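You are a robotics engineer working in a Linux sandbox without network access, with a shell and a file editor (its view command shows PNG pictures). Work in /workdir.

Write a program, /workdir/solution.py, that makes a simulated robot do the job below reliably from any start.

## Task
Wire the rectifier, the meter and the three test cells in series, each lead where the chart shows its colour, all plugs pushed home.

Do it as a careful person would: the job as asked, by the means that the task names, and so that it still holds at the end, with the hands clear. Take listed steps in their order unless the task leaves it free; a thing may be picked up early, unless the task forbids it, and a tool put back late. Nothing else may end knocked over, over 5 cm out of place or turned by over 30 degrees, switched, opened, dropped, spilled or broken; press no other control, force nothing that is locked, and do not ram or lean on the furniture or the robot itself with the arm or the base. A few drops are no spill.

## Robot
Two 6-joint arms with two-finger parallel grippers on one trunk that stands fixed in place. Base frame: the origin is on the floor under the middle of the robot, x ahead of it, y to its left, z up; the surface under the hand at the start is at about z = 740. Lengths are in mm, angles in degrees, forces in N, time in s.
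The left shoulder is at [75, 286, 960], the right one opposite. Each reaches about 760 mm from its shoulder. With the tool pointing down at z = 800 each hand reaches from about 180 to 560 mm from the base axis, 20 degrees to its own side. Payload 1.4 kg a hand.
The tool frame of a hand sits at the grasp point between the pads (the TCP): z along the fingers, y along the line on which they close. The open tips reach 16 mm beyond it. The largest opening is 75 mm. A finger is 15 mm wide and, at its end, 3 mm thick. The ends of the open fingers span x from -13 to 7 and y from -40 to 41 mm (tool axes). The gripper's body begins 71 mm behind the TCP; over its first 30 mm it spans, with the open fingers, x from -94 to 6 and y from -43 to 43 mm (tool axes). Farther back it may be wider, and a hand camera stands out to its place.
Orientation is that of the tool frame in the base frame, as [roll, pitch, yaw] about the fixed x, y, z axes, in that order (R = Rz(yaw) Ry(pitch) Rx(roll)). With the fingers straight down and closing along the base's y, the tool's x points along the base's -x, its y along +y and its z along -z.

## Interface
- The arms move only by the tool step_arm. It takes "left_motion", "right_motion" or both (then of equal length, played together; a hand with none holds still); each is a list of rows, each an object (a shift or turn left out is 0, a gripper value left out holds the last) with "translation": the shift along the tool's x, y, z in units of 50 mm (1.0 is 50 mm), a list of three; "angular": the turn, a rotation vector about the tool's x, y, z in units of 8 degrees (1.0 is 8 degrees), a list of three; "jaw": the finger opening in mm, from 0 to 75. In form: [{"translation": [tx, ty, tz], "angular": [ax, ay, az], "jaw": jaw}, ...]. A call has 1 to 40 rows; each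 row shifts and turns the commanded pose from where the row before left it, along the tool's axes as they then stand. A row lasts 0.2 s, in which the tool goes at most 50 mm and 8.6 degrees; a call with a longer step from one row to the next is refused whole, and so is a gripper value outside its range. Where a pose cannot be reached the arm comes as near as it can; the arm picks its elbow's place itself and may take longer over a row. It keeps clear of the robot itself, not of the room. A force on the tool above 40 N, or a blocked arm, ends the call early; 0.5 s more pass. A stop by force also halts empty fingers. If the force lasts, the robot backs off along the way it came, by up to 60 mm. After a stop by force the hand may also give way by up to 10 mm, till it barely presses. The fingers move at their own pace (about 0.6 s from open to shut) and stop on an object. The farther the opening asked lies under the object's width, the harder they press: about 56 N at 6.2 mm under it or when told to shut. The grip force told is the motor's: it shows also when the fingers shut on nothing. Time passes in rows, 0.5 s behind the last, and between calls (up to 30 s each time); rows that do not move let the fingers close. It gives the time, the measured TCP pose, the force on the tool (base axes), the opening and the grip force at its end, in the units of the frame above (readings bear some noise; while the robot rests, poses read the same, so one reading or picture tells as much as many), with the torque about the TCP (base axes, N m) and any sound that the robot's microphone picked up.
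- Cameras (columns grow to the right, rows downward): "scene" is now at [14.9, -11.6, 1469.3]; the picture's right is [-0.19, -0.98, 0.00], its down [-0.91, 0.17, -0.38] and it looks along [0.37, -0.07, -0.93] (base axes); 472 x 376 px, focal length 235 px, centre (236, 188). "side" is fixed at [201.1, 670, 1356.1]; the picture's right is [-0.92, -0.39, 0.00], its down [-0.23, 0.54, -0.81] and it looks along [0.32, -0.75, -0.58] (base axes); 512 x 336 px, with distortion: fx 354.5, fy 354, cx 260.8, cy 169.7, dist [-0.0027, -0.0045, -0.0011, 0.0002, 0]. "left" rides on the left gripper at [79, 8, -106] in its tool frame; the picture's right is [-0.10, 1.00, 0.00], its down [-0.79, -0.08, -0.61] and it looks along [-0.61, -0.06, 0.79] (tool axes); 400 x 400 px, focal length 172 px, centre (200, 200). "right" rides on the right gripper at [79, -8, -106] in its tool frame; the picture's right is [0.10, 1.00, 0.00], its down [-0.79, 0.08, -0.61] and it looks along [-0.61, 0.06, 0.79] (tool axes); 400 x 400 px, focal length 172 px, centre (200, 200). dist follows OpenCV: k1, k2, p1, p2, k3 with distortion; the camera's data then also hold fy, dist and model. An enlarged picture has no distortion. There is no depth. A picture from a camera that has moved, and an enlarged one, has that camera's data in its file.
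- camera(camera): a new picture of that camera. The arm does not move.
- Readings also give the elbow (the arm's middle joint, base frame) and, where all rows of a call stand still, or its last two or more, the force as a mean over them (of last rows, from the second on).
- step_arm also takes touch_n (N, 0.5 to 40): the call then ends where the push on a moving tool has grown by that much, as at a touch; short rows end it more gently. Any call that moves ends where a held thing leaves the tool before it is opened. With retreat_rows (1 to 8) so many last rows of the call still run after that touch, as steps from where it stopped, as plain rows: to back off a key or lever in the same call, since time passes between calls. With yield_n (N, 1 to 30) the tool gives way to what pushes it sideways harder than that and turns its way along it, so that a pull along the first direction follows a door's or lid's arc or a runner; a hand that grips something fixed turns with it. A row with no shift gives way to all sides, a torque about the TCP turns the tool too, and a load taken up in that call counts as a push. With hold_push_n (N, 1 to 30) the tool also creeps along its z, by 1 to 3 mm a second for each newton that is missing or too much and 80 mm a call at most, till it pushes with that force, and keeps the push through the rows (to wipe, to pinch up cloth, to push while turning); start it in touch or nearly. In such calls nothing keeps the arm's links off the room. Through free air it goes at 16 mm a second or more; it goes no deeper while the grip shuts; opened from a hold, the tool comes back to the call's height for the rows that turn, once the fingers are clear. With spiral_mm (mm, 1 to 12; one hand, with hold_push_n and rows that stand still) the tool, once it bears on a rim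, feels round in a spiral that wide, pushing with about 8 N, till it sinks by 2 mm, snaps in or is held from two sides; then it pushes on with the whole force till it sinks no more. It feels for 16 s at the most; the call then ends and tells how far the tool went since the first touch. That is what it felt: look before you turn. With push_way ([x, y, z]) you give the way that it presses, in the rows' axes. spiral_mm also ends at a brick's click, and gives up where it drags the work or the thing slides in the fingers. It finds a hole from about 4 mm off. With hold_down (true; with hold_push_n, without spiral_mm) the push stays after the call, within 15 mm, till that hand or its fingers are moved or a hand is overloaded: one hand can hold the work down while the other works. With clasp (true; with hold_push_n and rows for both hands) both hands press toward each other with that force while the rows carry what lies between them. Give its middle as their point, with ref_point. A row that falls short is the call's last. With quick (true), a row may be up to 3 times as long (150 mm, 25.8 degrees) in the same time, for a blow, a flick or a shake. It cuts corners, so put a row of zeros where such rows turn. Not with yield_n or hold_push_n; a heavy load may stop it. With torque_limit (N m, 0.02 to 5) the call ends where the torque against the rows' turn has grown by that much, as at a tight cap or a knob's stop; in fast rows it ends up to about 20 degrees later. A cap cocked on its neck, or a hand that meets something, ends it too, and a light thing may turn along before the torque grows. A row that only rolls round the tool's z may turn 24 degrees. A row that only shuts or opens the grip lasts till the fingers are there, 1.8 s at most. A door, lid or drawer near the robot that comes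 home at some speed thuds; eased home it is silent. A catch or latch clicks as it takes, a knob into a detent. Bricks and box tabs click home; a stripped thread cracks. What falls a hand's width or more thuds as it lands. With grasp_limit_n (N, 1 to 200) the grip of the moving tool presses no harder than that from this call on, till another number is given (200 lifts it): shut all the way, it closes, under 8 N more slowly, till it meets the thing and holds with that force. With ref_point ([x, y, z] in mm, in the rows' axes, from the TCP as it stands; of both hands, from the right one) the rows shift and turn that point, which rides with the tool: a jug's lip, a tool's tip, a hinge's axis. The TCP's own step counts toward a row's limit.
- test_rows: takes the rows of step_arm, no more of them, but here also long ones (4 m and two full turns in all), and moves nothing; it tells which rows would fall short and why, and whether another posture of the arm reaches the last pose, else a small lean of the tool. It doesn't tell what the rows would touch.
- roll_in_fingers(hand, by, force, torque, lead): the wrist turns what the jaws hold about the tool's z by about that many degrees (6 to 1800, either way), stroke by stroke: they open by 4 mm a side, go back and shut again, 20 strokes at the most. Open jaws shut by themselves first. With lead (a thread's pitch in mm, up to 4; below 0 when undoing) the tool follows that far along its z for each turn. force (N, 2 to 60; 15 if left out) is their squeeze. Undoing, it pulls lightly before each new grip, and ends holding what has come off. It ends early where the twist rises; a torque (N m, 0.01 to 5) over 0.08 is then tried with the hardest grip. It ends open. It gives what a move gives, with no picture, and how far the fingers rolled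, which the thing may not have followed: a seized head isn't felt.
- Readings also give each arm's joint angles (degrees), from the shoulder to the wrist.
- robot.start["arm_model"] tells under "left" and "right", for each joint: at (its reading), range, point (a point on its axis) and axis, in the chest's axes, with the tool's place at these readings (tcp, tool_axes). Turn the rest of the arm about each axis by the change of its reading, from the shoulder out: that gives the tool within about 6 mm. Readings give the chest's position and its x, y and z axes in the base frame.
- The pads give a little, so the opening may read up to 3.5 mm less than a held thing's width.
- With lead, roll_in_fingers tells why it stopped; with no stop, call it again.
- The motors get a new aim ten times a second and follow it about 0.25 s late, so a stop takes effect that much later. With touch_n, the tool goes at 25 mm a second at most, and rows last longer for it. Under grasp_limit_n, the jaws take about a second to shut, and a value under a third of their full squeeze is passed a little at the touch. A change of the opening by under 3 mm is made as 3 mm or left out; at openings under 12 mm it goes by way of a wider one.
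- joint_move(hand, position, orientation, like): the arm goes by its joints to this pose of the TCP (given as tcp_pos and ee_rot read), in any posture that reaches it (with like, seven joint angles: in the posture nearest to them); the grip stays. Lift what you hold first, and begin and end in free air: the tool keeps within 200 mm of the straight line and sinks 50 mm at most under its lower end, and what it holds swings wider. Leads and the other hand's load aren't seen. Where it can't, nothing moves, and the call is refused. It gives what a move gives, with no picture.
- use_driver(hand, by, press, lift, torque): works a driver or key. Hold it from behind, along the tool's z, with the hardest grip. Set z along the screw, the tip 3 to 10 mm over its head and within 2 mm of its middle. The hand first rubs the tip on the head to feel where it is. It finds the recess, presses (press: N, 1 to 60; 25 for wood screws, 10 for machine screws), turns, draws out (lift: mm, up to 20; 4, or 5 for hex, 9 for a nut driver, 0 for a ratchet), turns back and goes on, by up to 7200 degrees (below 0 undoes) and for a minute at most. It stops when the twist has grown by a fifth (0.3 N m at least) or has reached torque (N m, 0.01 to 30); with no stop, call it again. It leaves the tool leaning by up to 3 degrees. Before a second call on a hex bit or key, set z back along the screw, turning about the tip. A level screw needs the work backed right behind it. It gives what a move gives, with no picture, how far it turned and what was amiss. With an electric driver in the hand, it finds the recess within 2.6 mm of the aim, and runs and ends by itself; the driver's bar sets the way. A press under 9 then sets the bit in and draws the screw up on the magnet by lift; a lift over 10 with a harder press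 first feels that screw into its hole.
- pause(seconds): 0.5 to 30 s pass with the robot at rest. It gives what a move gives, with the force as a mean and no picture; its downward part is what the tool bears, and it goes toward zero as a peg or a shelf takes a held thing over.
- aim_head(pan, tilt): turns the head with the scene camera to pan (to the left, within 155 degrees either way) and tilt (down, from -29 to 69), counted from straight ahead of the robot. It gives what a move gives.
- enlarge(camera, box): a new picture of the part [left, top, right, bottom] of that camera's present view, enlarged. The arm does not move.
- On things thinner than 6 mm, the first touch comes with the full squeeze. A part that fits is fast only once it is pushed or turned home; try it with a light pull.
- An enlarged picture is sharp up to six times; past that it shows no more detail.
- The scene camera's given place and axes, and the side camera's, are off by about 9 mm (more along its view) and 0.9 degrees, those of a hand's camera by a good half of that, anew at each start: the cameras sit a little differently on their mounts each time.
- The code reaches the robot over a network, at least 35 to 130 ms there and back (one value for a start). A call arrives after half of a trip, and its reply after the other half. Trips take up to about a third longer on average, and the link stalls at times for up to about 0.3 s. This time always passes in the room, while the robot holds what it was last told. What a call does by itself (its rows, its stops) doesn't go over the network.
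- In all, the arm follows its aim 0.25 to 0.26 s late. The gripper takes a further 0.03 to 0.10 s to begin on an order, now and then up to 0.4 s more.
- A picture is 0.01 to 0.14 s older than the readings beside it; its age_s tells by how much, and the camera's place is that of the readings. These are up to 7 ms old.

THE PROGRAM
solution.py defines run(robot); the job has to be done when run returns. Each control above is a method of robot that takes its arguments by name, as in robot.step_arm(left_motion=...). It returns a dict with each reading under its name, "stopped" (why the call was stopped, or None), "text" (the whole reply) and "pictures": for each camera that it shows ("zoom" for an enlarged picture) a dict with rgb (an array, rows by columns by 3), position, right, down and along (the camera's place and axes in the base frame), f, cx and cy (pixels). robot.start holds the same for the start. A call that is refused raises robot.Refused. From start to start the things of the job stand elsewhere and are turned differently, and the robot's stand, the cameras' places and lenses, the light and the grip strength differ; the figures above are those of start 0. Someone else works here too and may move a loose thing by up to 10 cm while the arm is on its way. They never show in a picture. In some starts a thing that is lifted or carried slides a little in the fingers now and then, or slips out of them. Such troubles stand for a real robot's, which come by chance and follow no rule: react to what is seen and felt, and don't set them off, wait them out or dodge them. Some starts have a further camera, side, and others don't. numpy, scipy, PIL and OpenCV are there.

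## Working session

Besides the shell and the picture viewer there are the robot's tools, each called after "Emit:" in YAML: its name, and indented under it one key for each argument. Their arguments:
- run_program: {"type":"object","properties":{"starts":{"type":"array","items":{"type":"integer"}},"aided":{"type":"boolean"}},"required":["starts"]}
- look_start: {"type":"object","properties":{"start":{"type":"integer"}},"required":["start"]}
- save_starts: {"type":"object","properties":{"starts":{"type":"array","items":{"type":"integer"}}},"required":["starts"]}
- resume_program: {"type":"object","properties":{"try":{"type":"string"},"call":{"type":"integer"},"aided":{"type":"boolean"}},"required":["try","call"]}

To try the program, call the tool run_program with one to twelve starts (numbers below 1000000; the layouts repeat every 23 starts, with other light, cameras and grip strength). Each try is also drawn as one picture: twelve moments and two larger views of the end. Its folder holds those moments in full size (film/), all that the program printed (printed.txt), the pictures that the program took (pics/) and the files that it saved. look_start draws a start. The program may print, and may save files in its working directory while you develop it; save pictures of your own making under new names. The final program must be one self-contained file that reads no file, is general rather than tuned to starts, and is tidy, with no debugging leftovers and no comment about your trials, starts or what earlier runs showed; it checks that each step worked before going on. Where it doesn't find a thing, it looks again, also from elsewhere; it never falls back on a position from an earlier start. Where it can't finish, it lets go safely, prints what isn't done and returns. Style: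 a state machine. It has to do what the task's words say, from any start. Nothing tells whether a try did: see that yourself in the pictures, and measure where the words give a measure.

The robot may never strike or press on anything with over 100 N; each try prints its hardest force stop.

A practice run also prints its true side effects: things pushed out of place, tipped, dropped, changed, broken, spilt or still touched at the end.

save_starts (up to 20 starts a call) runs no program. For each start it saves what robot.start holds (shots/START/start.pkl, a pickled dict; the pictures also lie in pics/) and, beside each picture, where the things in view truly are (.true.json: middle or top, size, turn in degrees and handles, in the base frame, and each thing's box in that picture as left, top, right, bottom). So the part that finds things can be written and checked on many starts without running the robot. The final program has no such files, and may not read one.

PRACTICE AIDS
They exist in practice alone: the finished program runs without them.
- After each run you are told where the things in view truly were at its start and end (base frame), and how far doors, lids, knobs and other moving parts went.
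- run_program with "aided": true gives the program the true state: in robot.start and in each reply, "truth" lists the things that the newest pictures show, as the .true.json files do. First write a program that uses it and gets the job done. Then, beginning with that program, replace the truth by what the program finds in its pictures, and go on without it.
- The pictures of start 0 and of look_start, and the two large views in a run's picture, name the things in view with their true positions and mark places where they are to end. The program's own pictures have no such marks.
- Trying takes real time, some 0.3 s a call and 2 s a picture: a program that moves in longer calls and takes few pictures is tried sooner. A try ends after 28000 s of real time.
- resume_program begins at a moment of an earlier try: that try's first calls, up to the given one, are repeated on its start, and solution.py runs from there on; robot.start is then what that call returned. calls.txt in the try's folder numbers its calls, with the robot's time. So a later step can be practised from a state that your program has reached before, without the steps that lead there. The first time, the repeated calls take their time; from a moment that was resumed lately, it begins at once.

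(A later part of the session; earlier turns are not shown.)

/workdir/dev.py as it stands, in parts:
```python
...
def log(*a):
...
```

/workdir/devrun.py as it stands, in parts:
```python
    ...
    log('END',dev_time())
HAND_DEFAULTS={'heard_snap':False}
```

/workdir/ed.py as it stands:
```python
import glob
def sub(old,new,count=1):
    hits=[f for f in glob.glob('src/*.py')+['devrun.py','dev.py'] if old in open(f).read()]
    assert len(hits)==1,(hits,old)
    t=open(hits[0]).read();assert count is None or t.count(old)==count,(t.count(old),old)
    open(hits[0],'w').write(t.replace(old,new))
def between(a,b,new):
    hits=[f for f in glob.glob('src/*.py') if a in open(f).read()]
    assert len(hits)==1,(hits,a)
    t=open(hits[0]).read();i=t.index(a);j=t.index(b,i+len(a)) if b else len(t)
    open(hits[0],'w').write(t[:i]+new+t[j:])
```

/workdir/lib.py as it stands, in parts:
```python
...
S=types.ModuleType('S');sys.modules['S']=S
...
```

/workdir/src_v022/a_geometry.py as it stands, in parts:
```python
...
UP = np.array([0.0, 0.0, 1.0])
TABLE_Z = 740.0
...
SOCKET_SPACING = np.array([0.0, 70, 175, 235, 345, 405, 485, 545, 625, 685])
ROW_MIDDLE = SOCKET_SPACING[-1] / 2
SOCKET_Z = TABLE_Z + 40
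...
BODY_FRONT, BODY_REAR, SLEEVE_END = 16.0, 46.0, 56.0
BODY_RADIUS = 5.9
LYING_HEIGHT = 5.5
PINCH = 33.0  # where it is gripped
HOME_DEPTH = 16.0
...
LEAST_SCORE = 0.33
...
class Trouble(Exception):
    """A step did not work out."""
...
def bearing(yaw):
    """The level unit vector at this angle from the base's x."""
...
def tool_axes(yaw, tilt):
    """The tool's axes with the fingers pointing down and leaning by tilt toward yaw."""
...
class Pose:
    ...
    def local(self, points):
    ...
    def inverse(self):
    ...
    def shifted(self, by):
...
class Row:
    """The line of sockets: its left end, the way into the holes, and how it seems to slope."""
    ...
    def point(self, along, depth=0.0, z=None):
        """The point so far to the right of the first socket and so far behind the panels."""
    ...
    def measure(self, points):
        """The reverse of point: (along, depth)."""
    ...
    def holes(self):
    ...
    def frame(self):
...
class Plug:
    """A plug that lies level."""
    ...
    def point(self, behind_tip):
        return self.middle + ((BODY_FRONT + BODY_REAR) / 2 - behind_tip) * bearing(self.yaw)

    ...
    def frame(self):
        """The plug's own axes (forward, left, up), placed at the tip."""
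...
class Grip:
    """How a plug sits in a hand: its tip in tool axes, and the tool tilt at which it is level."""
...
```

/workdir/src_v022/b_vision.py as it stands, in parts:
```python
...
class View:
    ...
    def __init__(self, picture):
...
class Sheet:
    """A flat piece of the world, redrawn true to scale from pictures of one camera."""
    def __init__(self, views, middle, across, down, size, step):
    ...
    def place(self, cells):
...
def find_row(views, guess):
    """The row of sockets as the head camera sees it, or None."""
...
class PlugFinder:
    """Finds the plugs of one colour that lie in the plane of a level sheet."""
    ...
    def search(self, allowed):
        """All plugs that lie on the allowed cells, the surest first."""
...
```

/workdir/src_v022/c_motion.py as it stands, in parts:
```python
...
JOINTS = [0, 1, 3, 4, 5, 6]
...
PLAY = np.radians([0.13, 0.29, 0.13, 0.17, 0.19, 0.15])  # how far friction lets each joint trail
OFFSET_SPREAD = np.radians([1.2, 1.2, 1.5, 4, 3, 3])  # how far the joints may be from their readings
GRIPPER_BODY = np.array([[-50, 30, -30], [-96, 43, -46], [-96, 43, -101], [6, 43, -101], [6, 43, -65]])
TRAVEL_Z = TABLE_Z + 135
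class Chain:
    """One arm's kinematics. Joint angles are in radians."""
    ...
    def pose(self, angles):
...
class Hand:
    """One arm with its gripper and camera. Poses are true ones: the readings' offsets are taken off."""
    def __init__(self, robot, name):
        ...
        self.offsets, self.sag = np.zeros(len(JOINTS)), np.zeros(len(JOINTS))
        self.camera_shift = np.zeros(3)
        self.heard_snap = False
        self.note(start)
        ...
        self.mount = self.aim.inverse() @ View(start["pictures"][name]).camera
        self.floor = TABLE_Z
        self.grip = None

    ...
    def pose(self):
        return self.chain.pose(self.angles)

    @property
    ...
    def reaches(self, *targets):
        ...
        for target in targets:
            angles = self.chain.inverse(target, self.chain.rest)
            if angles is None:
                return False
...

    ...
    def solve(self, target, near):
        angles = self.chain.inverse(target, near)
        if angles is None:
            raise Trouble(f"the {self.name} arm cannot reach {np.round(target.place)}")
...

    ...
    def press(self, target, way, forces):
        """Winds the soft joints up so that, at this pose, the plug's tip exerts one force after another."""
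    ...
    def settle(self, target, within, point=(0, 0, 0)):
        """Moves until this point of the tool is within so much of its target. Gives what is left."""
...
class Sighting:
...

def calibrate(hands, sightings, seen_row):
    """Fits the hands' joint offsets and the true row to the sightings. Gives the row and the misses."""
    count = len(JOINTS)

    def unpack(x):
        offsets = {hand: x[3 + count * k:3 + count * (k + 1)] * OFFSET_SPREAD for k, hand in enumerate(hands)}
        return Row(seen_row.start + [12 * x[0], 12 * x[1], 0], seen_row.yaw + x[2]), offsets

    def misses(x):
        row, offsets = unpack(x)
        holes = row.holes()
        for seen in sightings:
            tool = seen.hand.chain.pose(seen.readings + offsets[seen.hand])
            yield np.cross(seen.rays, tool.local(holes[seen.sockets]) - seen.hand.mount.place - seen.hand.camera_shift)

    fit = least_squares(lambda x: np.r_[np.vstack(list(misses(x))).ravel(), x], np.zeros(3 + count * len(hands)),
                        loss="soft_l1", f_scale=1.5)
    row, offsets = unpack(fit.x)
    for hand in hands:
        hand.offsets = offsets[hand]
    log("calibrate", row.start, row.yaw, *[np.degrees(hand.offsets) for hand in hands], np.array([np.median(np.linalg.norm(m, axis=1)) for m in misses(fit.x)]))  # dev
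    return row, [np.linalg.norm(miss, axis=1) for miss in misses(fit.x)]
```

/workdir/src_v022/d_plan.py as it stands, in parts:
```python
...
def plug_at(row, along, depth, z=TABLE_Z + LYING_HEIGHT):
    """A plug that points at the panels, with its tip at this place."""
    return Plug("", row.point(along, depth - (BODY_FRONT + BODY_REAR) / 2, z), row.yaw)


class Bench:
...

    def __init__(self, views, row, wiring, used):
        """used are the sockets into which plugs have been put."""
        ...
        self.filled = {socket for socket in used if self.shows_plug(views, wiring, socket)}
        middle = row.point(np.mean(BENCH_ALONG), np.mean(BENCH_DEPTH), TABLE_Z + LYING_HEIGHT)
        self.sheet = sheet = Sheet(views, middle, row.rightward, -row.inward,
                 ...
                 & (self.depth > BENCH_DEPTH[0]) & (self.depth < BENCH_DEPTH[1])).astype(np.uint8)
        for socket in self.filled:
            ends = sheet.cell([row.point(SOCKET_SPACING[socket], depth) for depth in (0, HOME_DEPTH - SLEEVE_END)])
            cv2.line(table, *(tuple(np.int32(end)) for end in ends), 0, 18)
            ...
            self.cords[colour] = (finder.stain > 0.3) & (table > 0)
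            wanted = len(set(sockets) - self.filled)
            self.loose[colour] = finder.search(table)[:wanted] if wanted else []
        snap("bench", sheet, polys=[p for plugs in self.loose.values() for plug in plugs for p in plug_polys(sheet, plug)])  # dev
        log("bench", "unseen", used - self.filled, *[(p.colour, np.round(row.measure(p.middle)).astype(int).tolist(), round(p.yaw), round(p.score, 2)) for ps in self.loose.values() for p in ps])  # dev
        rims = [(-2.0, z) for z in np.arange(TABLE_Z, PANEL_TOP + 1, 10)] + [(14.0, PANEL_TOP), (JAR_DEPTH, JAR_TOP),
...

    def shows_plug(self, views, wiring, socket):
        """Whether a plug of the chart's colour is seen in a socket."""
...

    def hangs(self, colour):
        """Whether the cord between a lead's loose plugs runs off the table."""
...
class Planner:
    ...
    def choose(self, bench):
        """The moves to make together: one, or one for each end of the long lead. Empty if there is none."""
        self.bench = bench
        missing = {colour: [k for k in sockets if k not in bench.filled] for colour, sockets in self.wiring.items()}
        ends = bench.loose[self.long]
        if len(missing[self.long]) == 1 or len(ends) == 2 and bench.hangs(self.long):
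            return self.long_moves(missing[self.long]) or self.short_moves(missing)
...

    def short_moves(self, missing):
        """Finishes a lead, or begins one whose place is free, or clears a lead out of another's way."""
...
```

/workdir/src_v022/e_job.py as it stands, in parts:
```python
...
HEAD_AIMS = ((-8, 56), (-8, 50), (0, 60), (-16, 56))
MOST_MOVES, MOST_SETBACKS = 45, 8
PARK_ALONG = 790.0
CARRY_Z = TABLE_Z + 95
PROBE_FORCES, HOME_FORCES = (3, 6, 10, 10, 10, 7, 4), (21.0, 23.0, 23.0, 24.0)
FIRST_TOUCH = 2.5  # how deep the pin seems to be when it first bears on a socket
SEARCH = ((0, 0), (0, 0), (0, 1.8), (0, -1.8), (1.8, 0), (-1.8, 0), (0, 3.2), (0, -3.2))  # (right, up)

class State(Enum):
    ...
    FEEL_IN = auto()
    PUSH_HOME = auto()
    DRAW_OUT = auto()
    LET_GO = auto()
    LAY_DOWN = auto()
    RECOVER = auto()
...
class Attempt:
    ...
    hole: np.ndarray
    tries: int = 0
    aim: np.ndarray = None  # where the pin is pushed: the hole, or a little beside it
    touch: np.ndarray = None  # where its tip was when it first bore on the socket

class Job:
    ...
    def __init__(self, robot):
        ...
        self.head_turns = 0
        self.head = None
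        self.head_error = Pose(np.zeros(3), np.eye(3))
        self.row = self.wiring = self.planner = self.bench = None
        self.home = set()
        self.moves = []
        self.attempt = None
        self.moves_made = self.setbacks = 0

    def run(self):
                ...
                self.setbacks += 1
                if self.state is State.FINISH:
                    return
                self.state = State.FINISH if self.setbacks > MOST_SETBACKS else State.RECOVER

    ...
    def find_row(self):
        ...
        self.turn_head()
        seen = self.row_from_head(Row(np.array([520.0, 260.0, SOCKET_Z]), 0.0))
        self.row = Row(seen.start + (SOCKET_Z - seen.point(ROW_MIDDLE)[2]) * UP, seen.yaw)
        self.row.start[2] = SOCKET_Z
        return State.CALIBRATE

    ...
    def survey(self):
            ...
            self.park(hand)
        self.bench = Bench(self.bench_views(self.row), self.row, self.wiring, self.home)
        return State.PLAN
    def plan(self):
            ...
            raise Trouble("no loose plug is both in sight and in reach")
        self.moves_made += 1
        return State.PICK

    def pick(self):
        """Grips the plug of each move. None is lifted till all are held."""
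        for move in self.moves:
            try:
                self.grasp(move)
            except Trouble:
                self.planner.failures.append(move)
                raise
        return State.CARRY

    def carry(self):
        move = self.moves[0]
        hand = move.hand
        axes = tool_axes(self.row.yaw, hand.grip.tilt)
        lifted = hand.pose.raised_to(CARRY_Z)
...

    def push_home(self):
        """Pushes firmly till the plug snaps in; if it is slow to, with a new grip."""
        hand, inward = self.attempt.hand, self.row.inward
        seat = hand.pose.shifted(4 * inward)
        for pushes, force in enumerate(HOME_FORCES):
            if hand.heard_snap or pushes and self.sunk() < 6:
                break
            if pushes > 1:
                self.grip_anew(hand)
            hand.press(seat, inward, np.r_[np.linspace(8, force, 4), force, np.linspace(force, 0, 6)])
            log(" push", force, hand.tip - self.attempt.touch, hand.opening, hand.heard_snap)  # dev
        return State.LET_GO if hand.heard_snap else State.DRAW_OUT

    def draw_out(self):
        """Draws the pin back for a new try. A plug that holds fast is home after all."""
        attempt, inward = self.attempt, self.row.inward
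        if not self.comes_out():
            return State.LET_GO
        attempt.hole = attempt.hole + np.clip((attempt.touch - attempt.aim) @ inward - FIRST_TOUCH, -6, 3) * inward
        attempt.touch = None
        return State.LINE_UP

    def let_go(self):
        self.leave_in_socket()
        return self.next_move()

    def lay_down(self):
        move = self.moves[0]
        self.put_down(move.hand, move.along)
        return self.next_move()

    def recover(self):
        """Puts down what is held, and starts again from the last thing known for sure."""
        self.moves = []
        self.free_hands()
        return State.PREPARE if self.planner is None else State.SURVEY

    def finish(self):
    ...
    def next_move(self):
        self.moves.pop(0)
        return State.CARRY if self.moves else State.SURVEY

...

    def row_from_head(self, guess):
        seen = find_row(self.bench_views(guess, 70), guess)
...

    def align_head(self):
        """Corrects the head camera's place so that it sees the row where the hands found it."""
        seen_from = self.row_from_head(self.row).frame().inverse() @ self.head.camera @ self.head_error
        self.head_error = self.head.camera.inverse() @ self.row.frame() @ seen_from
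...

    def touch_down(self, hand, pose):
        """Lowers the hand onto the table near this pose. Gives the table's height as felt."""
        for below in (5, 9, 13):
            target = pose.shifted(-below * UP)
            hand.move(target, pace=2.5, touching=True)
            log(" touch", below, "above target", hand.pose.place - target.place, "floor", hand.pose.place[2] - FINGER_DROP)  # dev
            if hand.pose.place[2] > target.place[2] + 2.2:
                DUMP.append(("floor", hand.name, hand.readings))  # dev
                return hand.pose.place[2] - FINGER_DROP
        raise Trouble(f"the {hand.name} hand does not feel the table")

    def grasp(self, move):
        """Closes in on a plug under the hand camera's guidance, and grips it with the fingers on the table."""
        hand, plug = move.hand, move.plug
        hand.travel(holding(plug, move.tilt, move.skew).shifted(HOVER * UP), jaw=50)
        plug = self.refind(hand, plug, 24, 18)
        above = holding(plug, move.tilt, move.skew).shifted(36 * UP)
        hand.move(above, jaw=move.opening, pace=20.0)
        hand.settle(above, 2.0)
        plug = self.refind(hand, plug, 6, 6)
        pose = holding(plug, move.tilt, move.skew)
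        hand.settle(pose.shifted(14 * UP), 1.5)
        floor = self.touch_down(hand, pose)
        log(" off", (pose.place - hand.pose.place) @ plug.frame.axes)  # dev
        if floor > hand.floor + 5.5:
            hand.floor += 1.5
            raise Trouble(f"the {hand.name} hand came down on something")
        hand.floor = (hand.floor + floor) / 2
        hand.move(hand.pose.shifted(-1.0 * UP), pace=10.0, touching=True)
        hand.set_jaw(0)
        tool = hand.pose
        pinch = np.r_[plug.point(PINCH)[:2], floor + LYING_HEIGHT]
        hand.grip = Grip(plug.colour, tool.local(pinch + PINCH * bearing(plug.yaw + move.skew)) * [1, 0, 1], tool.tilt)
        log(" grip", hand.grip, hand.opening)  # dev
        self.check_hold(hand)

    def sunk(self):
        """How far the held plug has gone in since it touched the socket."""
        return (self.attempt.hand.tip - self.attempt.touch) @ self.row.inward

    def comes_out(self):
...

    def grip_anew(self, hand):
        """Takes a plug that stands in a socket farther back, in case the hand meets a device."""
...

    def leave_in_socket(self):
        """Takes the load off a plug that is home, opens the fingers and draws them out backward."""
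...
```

```bash
cd /workdir && cat t16.py; cp -r src src_v022b; cat > p10.py <<'E'
from ed import *
# 1. calibration model
sub('''OFFSET_SPREAD = np.radians([1.2, 1.2, 1.5, 4, 3, 3])  # how far the joints may be from their readings
''','''OFFSET_SPREAD = np.radians([0.5, 1.2, 0.7, 3.0, 1.5, 2.5])  # how far the joints may be from their readings
PLACE_SPREAD = 2.5  # how far the TCP may be from its reading, in the middle of its range
''')
sub('''        self.camera_shift = np.zeros(3)
        self.heard_snap''','''        self.base_shift, self.camera_shift = np.zeros(3), np.zeros(3)
        self.heard_snap''')
sub("        return self.chain.pose(self.angles)\n","        return self.chain.pose(self.angles).shifted(self.base_shift)\n")
sub("            angles = self.chain.inverse(target, self.chain.rest)\n","            angles = self.chain.inverse(target.shifted(-self.base_shift), self.chain.rest)\n")
sub("        angles = self.chain.inverse(target, near)\n","        angles = self.chain.inverse(target.shifted(-self.base_shift), near)\n")
between("def calibrate(hands","\0" if 0 else None,'''def calibrate(hands, sightings, seen_row):
    """Fits the arms' errors and the true row to the sightings. Gives the row and the misses."""
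    middles = {hand: Pose(np.array([440.0, 286 * hand.side, TABLE_Z + 60]), tool_axes(0, 0)) for hand in hands}
    postures = {hand: hand.chain.inverse(middles[hand], hand.chain.rest) for hand in hands}

    def apply(x):
        for hand, errors in zip(hands, np.split(x[3:], len(hands))):
            hand.offsets = errors[3:] * OFFSET_SPREAD
            drift = hand.chain.pose(postures[hand] + hand.offsets).place - middles[hand].place
            hand.base_shift = errors[:3] * PLACE_SPREAD - drift
        return Row(seen_row.start + [15 * x[0], 15 * x[1], 0], seen_row.yaw + 1.5 * x[2])

    def misses(row):
        for seen in sightings:
            hand = seen.hand
            tool = hand.chain.pose(seen.readings + hand.offsets).shifted(hand.base_shift)
            yield np.cross(seen.rays, tool.local(row.holes()[seen.sockets]) - hand.mount.place - hand.camera_shift)

    fit = least_squares(lambda x: np.r_[2 * np.vstack(list(misses(apply(x)))).ravel(), x],
                        np.zeros(3 + (3 + len(JOINTS)) * len(hands)), loss="soft_l1", f_scale=1.5)
    row = apply(fit.x)
    log("calibrate", row.start, row.yaw, *[np.r_[np.degrees(hand.offsets), hand.base_shift] for hand in hands], np.array([np.median(np.linalg.norm(m, axis=1)) for m in misses(row)]))  # dev
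    return row, [np.linalg.norm(miss, axis=1) for miss in misses(row)]
''')
sub("        self.floor = TABLE_Z\n","        self.floor = TABLE_Z + 2\n")
sub("HAND_DEFAULTS={'heard_snap':False}","HAND_DEFAULTS={'heard_snap':False,'base_shift':np.zeros(3)}")
# 2. head
sub('''        seen = self.row_from_head(Row(np.array([520.0, 260.0, SOCKET_Z]), 0.0))
        self.row = Row(seen.start + (SOCKET_Z - seen.point(ROW_MIDDLE)[2]) * UP, seen.yaw)
        self.row.start[2] = SOCKET_Z
''','''        guess = Row(np.array([520.0, 260.0, SOCKET_Z]), 0.0)
        self.head_row = find_row(self.bench_views(guess, 70), guess)
        if self.head_row is None:
            raise Trouble("the head camera does not show the sockets")
        self.row = Row(self.head_row.point(0, z=SOCKET_Z), self.head_row.yaw)
''')
between("    def row_from_head(self","    def align_head","")
sub("self.row_from_head(self.row).frame()","self.head_row.frame()")
sub("        self.head = None\n","        self.head = self.head_row = None\n")
E
python3 p10.py && python3 build.py && cat > t25.py <<'E'
from lib import *
import re
for d in sorted(glob.glob('runs/02[12]_*')):
    D,am,T=pickle.load(open(d+'/dump.pkl','rb'))
    m=re.search(r'^row \[[ \d]+\] \[(.*?)\]',open(d+'/log.txt').read(),re.M);h=np.array(m.group(1).split(),float)
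    hands=[]
    for name in('left','right'):
        H=S.Hand.__new__(S.Hand);H.name=name;H.side=1 if name=='left' else -1;H.chain=S.Chain(am[name],S.Pose(np.array([0.2,0,960.]),np.eye(3)));H.camera_shift=np.zeros(3);hands.append(H)
    sg=[]
    for H in hands:
        for r in [r[2:] for r in D if r[0]=='sight' and r[1]==H.name][:9]:
            H.mount=S.Pose(r[1],np.eye(3))
            if len(r[2])>=3: sg.append(S.Sighting(H,r[0],r[2],r[3]))
    row0,_=S.calibrate(hands,sg[:3],S.Row(np.array([h[0],h[1],780]),h[3]))
    row,ms=S.calibrate(hands,sg,S.Row(np.array([h[0],h[1],780]),h[3]))
    fl=[np.array([H.chain.pose(r[2]+H.offsets).place[2]+H.base_shift[2]-16.3 for r in D if r[0]=='floor' and r[1]==H.name]) for H in hands]
    print(d[9:],h[[0,1,3]],row0.start[:2],'%.1f'%row0.yaw,row.start[:2],'%.1f'%row.yaw,'miss %.2f'%max(np.median(m) for m in ms),*[np.round(f-740).astype(int) for f in fl])
E
python3 t25.py
```

```text
from t15 import *
import multiprocessing as mp
def one(b):
    views,row,sheet=bench(b);al,dp=row.measure(sheet.place(np.stack(np.meshgrid(np.arange(sheet.rgb.shape[1]),np.arange(sheet.rgb.shape[0])),-1)))
    allowed=((dp<-6)&(dp>-288)&(al>-235)&(al<935)).astype(np.uint8);o=[];hi=[]
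    for c in (sys.argv[1:] or S.COLOURS):
        for k,p in enumerate(S.PlugFinder(sheet,c,1.0).search(allowed)):
            if p.score<.72 or k>1: o.append('%s%d %.2f(%d,%d,%d)'%(c[:3],k,p.score,*row.measure(p.middle),p.yaw))
            else: hi.append(p.score)
    return b[0],len(hi),o
if __name__=='__main__':
  for n,h,o in mp.Pool(2).map(one,B):
    if o or (n[-2:]=='_7' or n[:3] in('014','012')) and h!=2*len(sys.argv[1:] or S.COLOURS): print(n,h,*o)
1570 lines
start0 [510.49 287.43   0.53] [493.2  285.27] 0.0 [494.17 285.61] -0.1 miss 2.00 [3 3 3 3 5] [1 2 1 1 1 1 2 2]
start1 [499.65 238.73   0.22] [492.06 234.55] 0.1 [493.43 234.43] -0.1 miss 1.30 [7 2 2 3 4] [4 2 4 1 1 1 2 2]
start3 [552.64 238.8    0.19] [542.58 236.05] 0.1 [542.61 235.27] 0.0 miss 2.39 [9 4 5 4] [5 3 5 3 3 3]
start9 [541.75 325.02   0.09] [544.94 330.65] -1.1 [544.39 334.36] -0.1 miss 1.02 [1 1 1 2 1 1] [2 1 1 1 0 1 0 0]
start25 [527.   287.63   0.03] [543.34 283.13] -0.2 [543.61 284.79] -0.0 miss 1.02 [4 3 3 2 2] [2 2 2 1 3 2 3]
start27 [557.81 159.33   0.21] [545.36 179.28] -0.1 [542.29 184.78] 0.1 miss 1.63 [4 2 2 2] [6 7 8]
start28 [513.31 240.53  -0.43] [540.45 233.91] -0.4 [541.31 235.26] 0.2 miss 1.50 [4 4 4 4 4] [3 2 2 2 2 2 2]
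start29 [542.25 229.48  -0.31] [542.84 232.31] 0.1 [544.5  233.48] -0.2 miss 1.13 [1 1 1 1 2 2] [2 1 1 1 1 1 1 3]
start30 [492.26 297.82   0.6 ] [488.36 288.88] 1.1 [490.2  285.39] 0.1 miss 1.18 [ 1  0  0  0 -1] [4 2 2 4 3 6 3]
start31 [503.05 285.67   0.51] [491.26 286.67] 0.6 [491.33 285.54] 0.2 miss 0.96 [] []
start33 [535.64 286.79  -0.15] [544.45 279.81] -0.6 [541.3  285.06] 0.1 miss 1.55 [4 2 2 4 3] [3 8 3 4 4 4 6]
start34 [527.27 337.94   0.32] [541.76 332.99] -0.3 [541.83 334.85] 0.1 miss 0.93 [6 6 5 4 4 4] [3 3 2 2 1 3 2 2]
start35 [519.53 177.58   0.14] [492.01 185.44] 0.1 [490.68 185.9 ] 0.2 miss 1.23 [5 3 2 2 2] [3 3 3 1 2 1 1 1]
start36 [561.62 281.21  -0.59] [545.   282.37] -0.5 [543.67 284.04] -0.1 miss 1.70 [3 4 4 3 4] [5 5 3 3 4 3 6]
start37 [550.4  234.56  -0.38] [540.69 235.48] -0.0 [543.39 234.72] -0.2 miss 1.35 [4 3 4 3 6] [1 2 1 2 1 3 2]
start38 [535.12 280.09  -0.86] [541.76 287.28] 0.9 [542.96 284.59] -0.1 miss 1.24 [7 5 2 4 3] [3 2 1 2 2 2 2]
```

```bash
cd /workdir && cat > p11.py <<'E'
from ed import *
# grasp with a second look when the table is felt elsewhere
between("    def touch_down(self","    def sunk(self",'''    def touch_down(self, hand, pose):
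        """Lowers the hand onto the table at this pose. Gives the table's height as felt."""
        hand.settle(pose.shifted(14 * UP), 1.5)
        for below in (5, 9, 13):
            target = pose.shifted(-below * UP)
            hand.move(target, pace=2.5, touching=True)
            felt = hand.pose.place[2] - FINGER_DROP
            log(" touch", below, "above target", hand.pose.place - target.place, "floor", felt)  # dev
            if felt > TABLE_Z + 2 * LYING_HEIGHT:
                raise Trouble(f"the {hand.name} hand came down on something")
            if hand.pose.place[2] > target.place[2] + 2.2:
                DUMP.append(("floor", hand.name, hand.readings))  # dev
                return felt
        raise Trouble(f"the {hand.name} hand does not feel the table")

    def grasp(self, move):
        """Closes in on a plug under the hand camera's guidance, and grips it with the fingers on the table.

        The camera tells the plug's place only with the table's height, so it looks again if that was wrong.
        """
        hand = move.hand
        hand.travel(holding(move.plug, move.tilt, move.skew).shifted(HOVER * UP), jaw=50)
        plug = self.refind(hand, move.plug, 24, 18)
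        for reach in (6, 14):
            above = holding(plug, move.tilt, move.skew).shifted(36 * UP)
            hand.move(above, jaw=move.opening, pace=20.0)
            hand.settle(above, 2.0)
            plug = self.refind(hand, plug, reach, 6)
            expected, hand.floor = hand.floor, self.touch_down(hand, holding(plug, move.tilt, move.skew))
            if abs(hand.floor - expected) < 3:
                break
        hand.move(hand.pose.shifted(-1.0 * UP), pace=10.0, touching=True)
        pinch = np.r_[plug.point(PINCH)[:2], hand.floor + LYING_HEIGHT]
        self.close_on(hand, plug.colour, pinch + PINCH * bearing(plug.yaw + move.skew))

    def close_on(self, hand, colour, tip):
        """Shuts the fingers on a level plug that has its tip here."""
        hand.set_jaw(0)
        hand.grip = Grip(colour, hand.pose.local(tip) * [1, 0, 1], hand.pose.tilt)
        log(" grip", hand.grip, hand.opening)  # dev
        self.check_hold(hand)

''')
between("    def grip_anew(self","    def leave_in_socket","")
between("    def push_home(self","    def draw_out",'''    def push_home(self):
        """Pushes firmly till the plug snaps in. One that sticks part-way sits askew and needs a new grip."""
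        attempt, hand, inward = self.attempt, self.attempt.hand, self.row.inward
        seat = hand.pose.shifted(4 * inward)
        for force in HOME_FORCES:
            hand.press(seat, inward, np.r_[np.linspace(8, force, 4), [force] * 3, np.linspace(force, 0, 6)])
            log(" push", force, hand.tip - attempt.touch, hand.opening, hand.heard_snap)  # dev
            if hand.heard_snap:
                return State.LET_GO
            if self.sunk() < 6:
                return State.DRAW_OUT
        attempt.jams += 1
        return State.REGRIP if attempt.jams % 4 else State.DRAW_OUT

    def take_up(self):
        """Brings the open hand to a plug that was left standing part-way in its socket."""
        move = self.current = self.moves[0]
        hand, hole = move.hand, self.row.holes()[move.socket]
        hand.travel(holding(move.plug, move.tilt).shifted(25 * UP), jaw=move.opening)
        hand.heard_snap = False
        self.attempt = Attempt(hand, move.socket, hole, aim=hole)
        return State.REGRIP

    def regrip(self):
        """Lets a plug that stands in its socket come straight, and grips it squarely."""
        attempt, hand, inward = self.attempt, self.attempt.hand, self.row.inward
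        tip = attempt.aim + STUCK_DEPTH * inward
        plug = Plug(self.current.plug.colour, tip - BODY_MIDDLE * inward, self.row.yaw)
        hand.grip = attempt.touch = None
        hand.set_jaw(20)
        if hand.settle(holding(plug, self.current.tilt), 1.0) > 4:
            raise Trouble(f"the {hand.name} hand does not get round the {plug.colour} plug")
        self.close_on(hand, plug.colour, tip)
        attempt.touch = attempt.aim + FIRST_TOUCH * inward
        return State.PUSH_HOME

''')
sub("    PUSH_HOME = auto()\n","    PUSH_HOME = auto()\n    TAKE_UP = auto()\n    REGRIP = auto()\n")
sub("    tries: int = 0\n","    tries: int = 0\n    jams: int = 0\n")
sub("(21.0, 23.0, 23.0, 24.0)","(21.0, 23.0)")
sub("SEARCH = (","STUCK_DEPTH = 10.0  # how deep it is when it sticks\nSEARCH = (")
sub("BODY_RADIUS = 5.9\n","BODY_MIDDLE = (BODY_FRONT + BODY_REAR) / 2\nBODY_RADIUS = 5.9\n")
sub("((BODY_FRONT + BODY_REAR) / 2 - behind_tip)","(BODY_MIDDLE - behind_tip)")
sub("depth - (BODY_FRONT + BODY_REAR) / 2","depth - BODY_MIDDLE")
sub('''        self.moves_made += 1
        return State.PICK
''','''        self.moves_made += 1
        return State.TAKE_UP if self.moves[0].socket in self.bench.standing else State.PICK
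''')
between("        for move in self.moves:\n            try:","        return State.CARRY\n",'''        for move in self.moves:
            self.current = move
            self.grasp(move)
''')
sub('''        move = self.moves[0]
        hand = move.hand
        axes''','''        move = self.current = self.moves[0]
        hand = move.hand
        axes''')
sub('''        move = self.moves[0]
        self.put_down(move.hand, move.along)
''','''        self.put_down(self.current.hand, self.current.along)
''')
sub("        self.attempt = None\n        self.moves_made","        self.current = self.attempt = None\n        self.moves_made")
sub('''        self.moves = []
        self.free_hands()
''','''        if self.current:
            self.planner.failures.append(self.current)
        self.moves, self.current = [], None
        self.free_hands()
''')
sub('''        self.moves.pop(0)
''','''        self.moves, self.current = self.moves[1:], None
''')
sub("self.wiring, self.home)","self.wiring, self.home,\n                           [move.plug for move in self.planner.failures])")
sub('''        self.free_hands()
        home = self''','''        with suppress(Trouble, self.robot.Refused):
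            self.free_hands()
        home = self''')
sub('''                if self.state is State.FINISH:
                    return
''','')
# bench
between("    def __init__(self, views, row, wiring, used):","        middle = row.point(np.mean",'''    def __init__(self, views, row, wiring, snapped, doubted):
        """snapped are the sockets at which a plug has snapped in, doubted the plugs that gave trouble."""
        self.row = row
        plugged = {socket: plug for colour, sockets in wiring.items() for socket in sockets
                   if (plug := self.plug_in(views, colour, socket))}
        self.filled = {socket for socket in snapped & set(plugged)
                       if row.measure(plugged[socket].point(0))[1] > HOME_DEPTH - 3.7}
        self.standing = {socket: plug for socket, plug in plugged.items() if socket not in self.filled}
''')
sub('''        for socket in self.filled:
            ends = sheet''','''        for socket in plugged:
            ends = sheet''')
sub('''            wanted = len(set(sockets) - self.filled)
            self.loose[colour] = finder.search(table)[:wanted] if wanted else []
''','''            wanted = len(set(sockets) - set(plugged))
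            self.loose[colour] = sorted(finder.search(table) if wanted else [],
                                        key=lambda plug: 0.1 * sum(map(plug.overlaps, doubted)) - plug.score)[:wanted]
''')
sub('''"unseen", used - self.filled''','''"unseen", snapped - self.filled, "standing", list(self.standing)''')
between("    def shows_plug(self","    def hangs",'''    def plug_in(self, views, colour, socket):
        """The plug of this colour that is seen in a socket, or None."""
        guess = plug_at(self.row, SOCKET_SPACING[socket], HOME_DEPTH - 4, SOCKET_Z)
        sheet = Sheet(views, guess.middle, self.row.rightward, -self.row.inward, (70, 110), 0.5)
        plug = PlugFinder(sheet, colour, 1.0).fit(replace(guess, colour=colour), 8, 0)
        along, depth = self.row.measure(plug.point(0))
        log(" seat", socket, plug.score, along - SOCKET_SPACING[socket], depth) if plug.score > 0.2 else 0  # dev
        return plug if plug.score > LEAST_SCORE and abs(along - SOCKET_SPACING[socket]) < 6 else None

''')
sub('''        self.bench = bench
        missing''','''        self.bench = bench
        if bench.standing:
            return self.pushing_moves()
        missing''')
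sub('''    def short_moves(self''','''    def pushing_moves(self):
        """Pushes on a plug that stands part-way in its socket."""
        for socket, plug in self.bench.standing.items():
            for hand in self.hands if plug.middle[1] > 0 else self.hands[::-1]:
                move = Move(hand, plug, SOCKET_SPACING[socket], socket)
                if self.reachable(hand, *self.route(move)):
                    return [move]
        return []

    def short_moves(self''')
sub("MOST_MOVES, MOST_SETBACKS = 45, 8","MOST_MOVES, MOST_SETBACKS = 45, 10")
E
python3 p11.py && python3 build.py && cat t15.py | head -30
```

```text
1608 lines
from lib import *
B=pickle.load(open('benches.pkl','rb'))
def bench(b):
    views=[S.View(p) for p in b[1]]
    for v in views: v.camera=S.Pose(*b[2])@v.camera
    row=S.Row(b[3],0.)
    return views,row,S.Sheet(views,row.point(350,-147,745.5),row.rightward,-row.inward,(1210,342),1.0)
if __name__=='__main__':
  tiles=[]
  for b in B:
    if b[4] is None: continue
    views,row,sheet=bench(b);F=S.PlugFinder(sheet,'black',1.0);o=[]
    for t in b[4]:
        if t['name']!='black plug': continue
        g=S.Plug('black',np.array(t['centre'])+[0,0,-.5],t['yaw']+90)
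        F2=S.PlugFinder(sheet,'black',1.0);F2.stain[:]=1;p=F2.fit(g,26,6);q=F.fit(p,3,0)
        o.append('%.2f->%.2f'%(p.score,q.score))
        c=tuple(sheet.cell(p.middle));im=cv2.getRectSubPix(sheet.rgb,(70,70),c);st=cv2.getRectSubPix(F.stain.astype(np.float32),(70,70),c)
        tiles.append(cv2.resize(np.vstack([im,np.dstack([st*255]*3)]),None,fx=1.6,fy=1.6))
    print(b[0],o,end=' | ')
  while len(tiles)%14: tiles.append(tiles[0]*0)
  cv2.imwrite('v/a.png',np.vstack([np.hstack(tiles[k:k+14]) for k in range(0,len(tiles),14)])[...,::-1])
```

```bash
cd /workdir && cat > t26.py <<'E'
from t15 import *
import multiprocessing as mp
W={'black':(0,9),'red':(1,2),'yellow':(3,4),'green':(5,6),'blue':(7,8)}
def one(b):
    views,row,sheet=bench(b);o=[]
    for c,ks in W.items():
        for k in ks:
            guess=S.plug_at(row,S.SOCKET_SPACING[k],12,780.)
            sh=S.Sheet(views,guess.middle,row.rightward,-row.inward,(70,110),0.5)
            p=S.PlugFinder(sh,c,1.0).fit(guess,8,0);a,d=row.measure(p.point(0))
            o.append((b[0],k,p.score,a-S.SOCKET_SPACING[k],d,p.yaw))
    return o
if __name__=='__main__':
    R=sum(mp.Pool(2).map(one,B),[])
    s=np.array([r[2] for r in R]);print(len(R),np.histogram(s,np.arange(0,1,.1))[0])
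    for r in R:
        if .2<r[2]<.72: print(r[0],r[1],np.round(r[2:],2))
E
time python3 t26.py | head -70
```

```text
1110 [720  60   6   0   0   0   2 114 208]
018_start1_13 0 [ 0.66  0.53 20.28 -1.5 ]
018_start1_13 3 [ 0.68 -0.29 18.32  3.  ]
018_start1_13 6 [ 0.72  0.8  17.09  0.  ]
018_start1_16 0 [ 0.2  -0.15 18.79  3.  ]
018_start1_22 0 [ 0.2  -0.08 18.92  3.  ]
018_start1_25 0 [ 0.21 -0.16 18.91  3.  ]
018_start1_28 0 [ 0.2  -0.17 18.87  3.  ]
018_start1_31 0 [ 0.2  -0.16 18.87  3.  ]
018_start1_52 0 [ 0.2  -0.18 18.77  3.  ]
real	0m26.364s
user	0m45.538s
sys	0m2.120s
```

```bash
cd /workdir && python3 build.py && python3 -m pyflakes solution.py 2>/dev/null | head
```

```text
1608 lines
```

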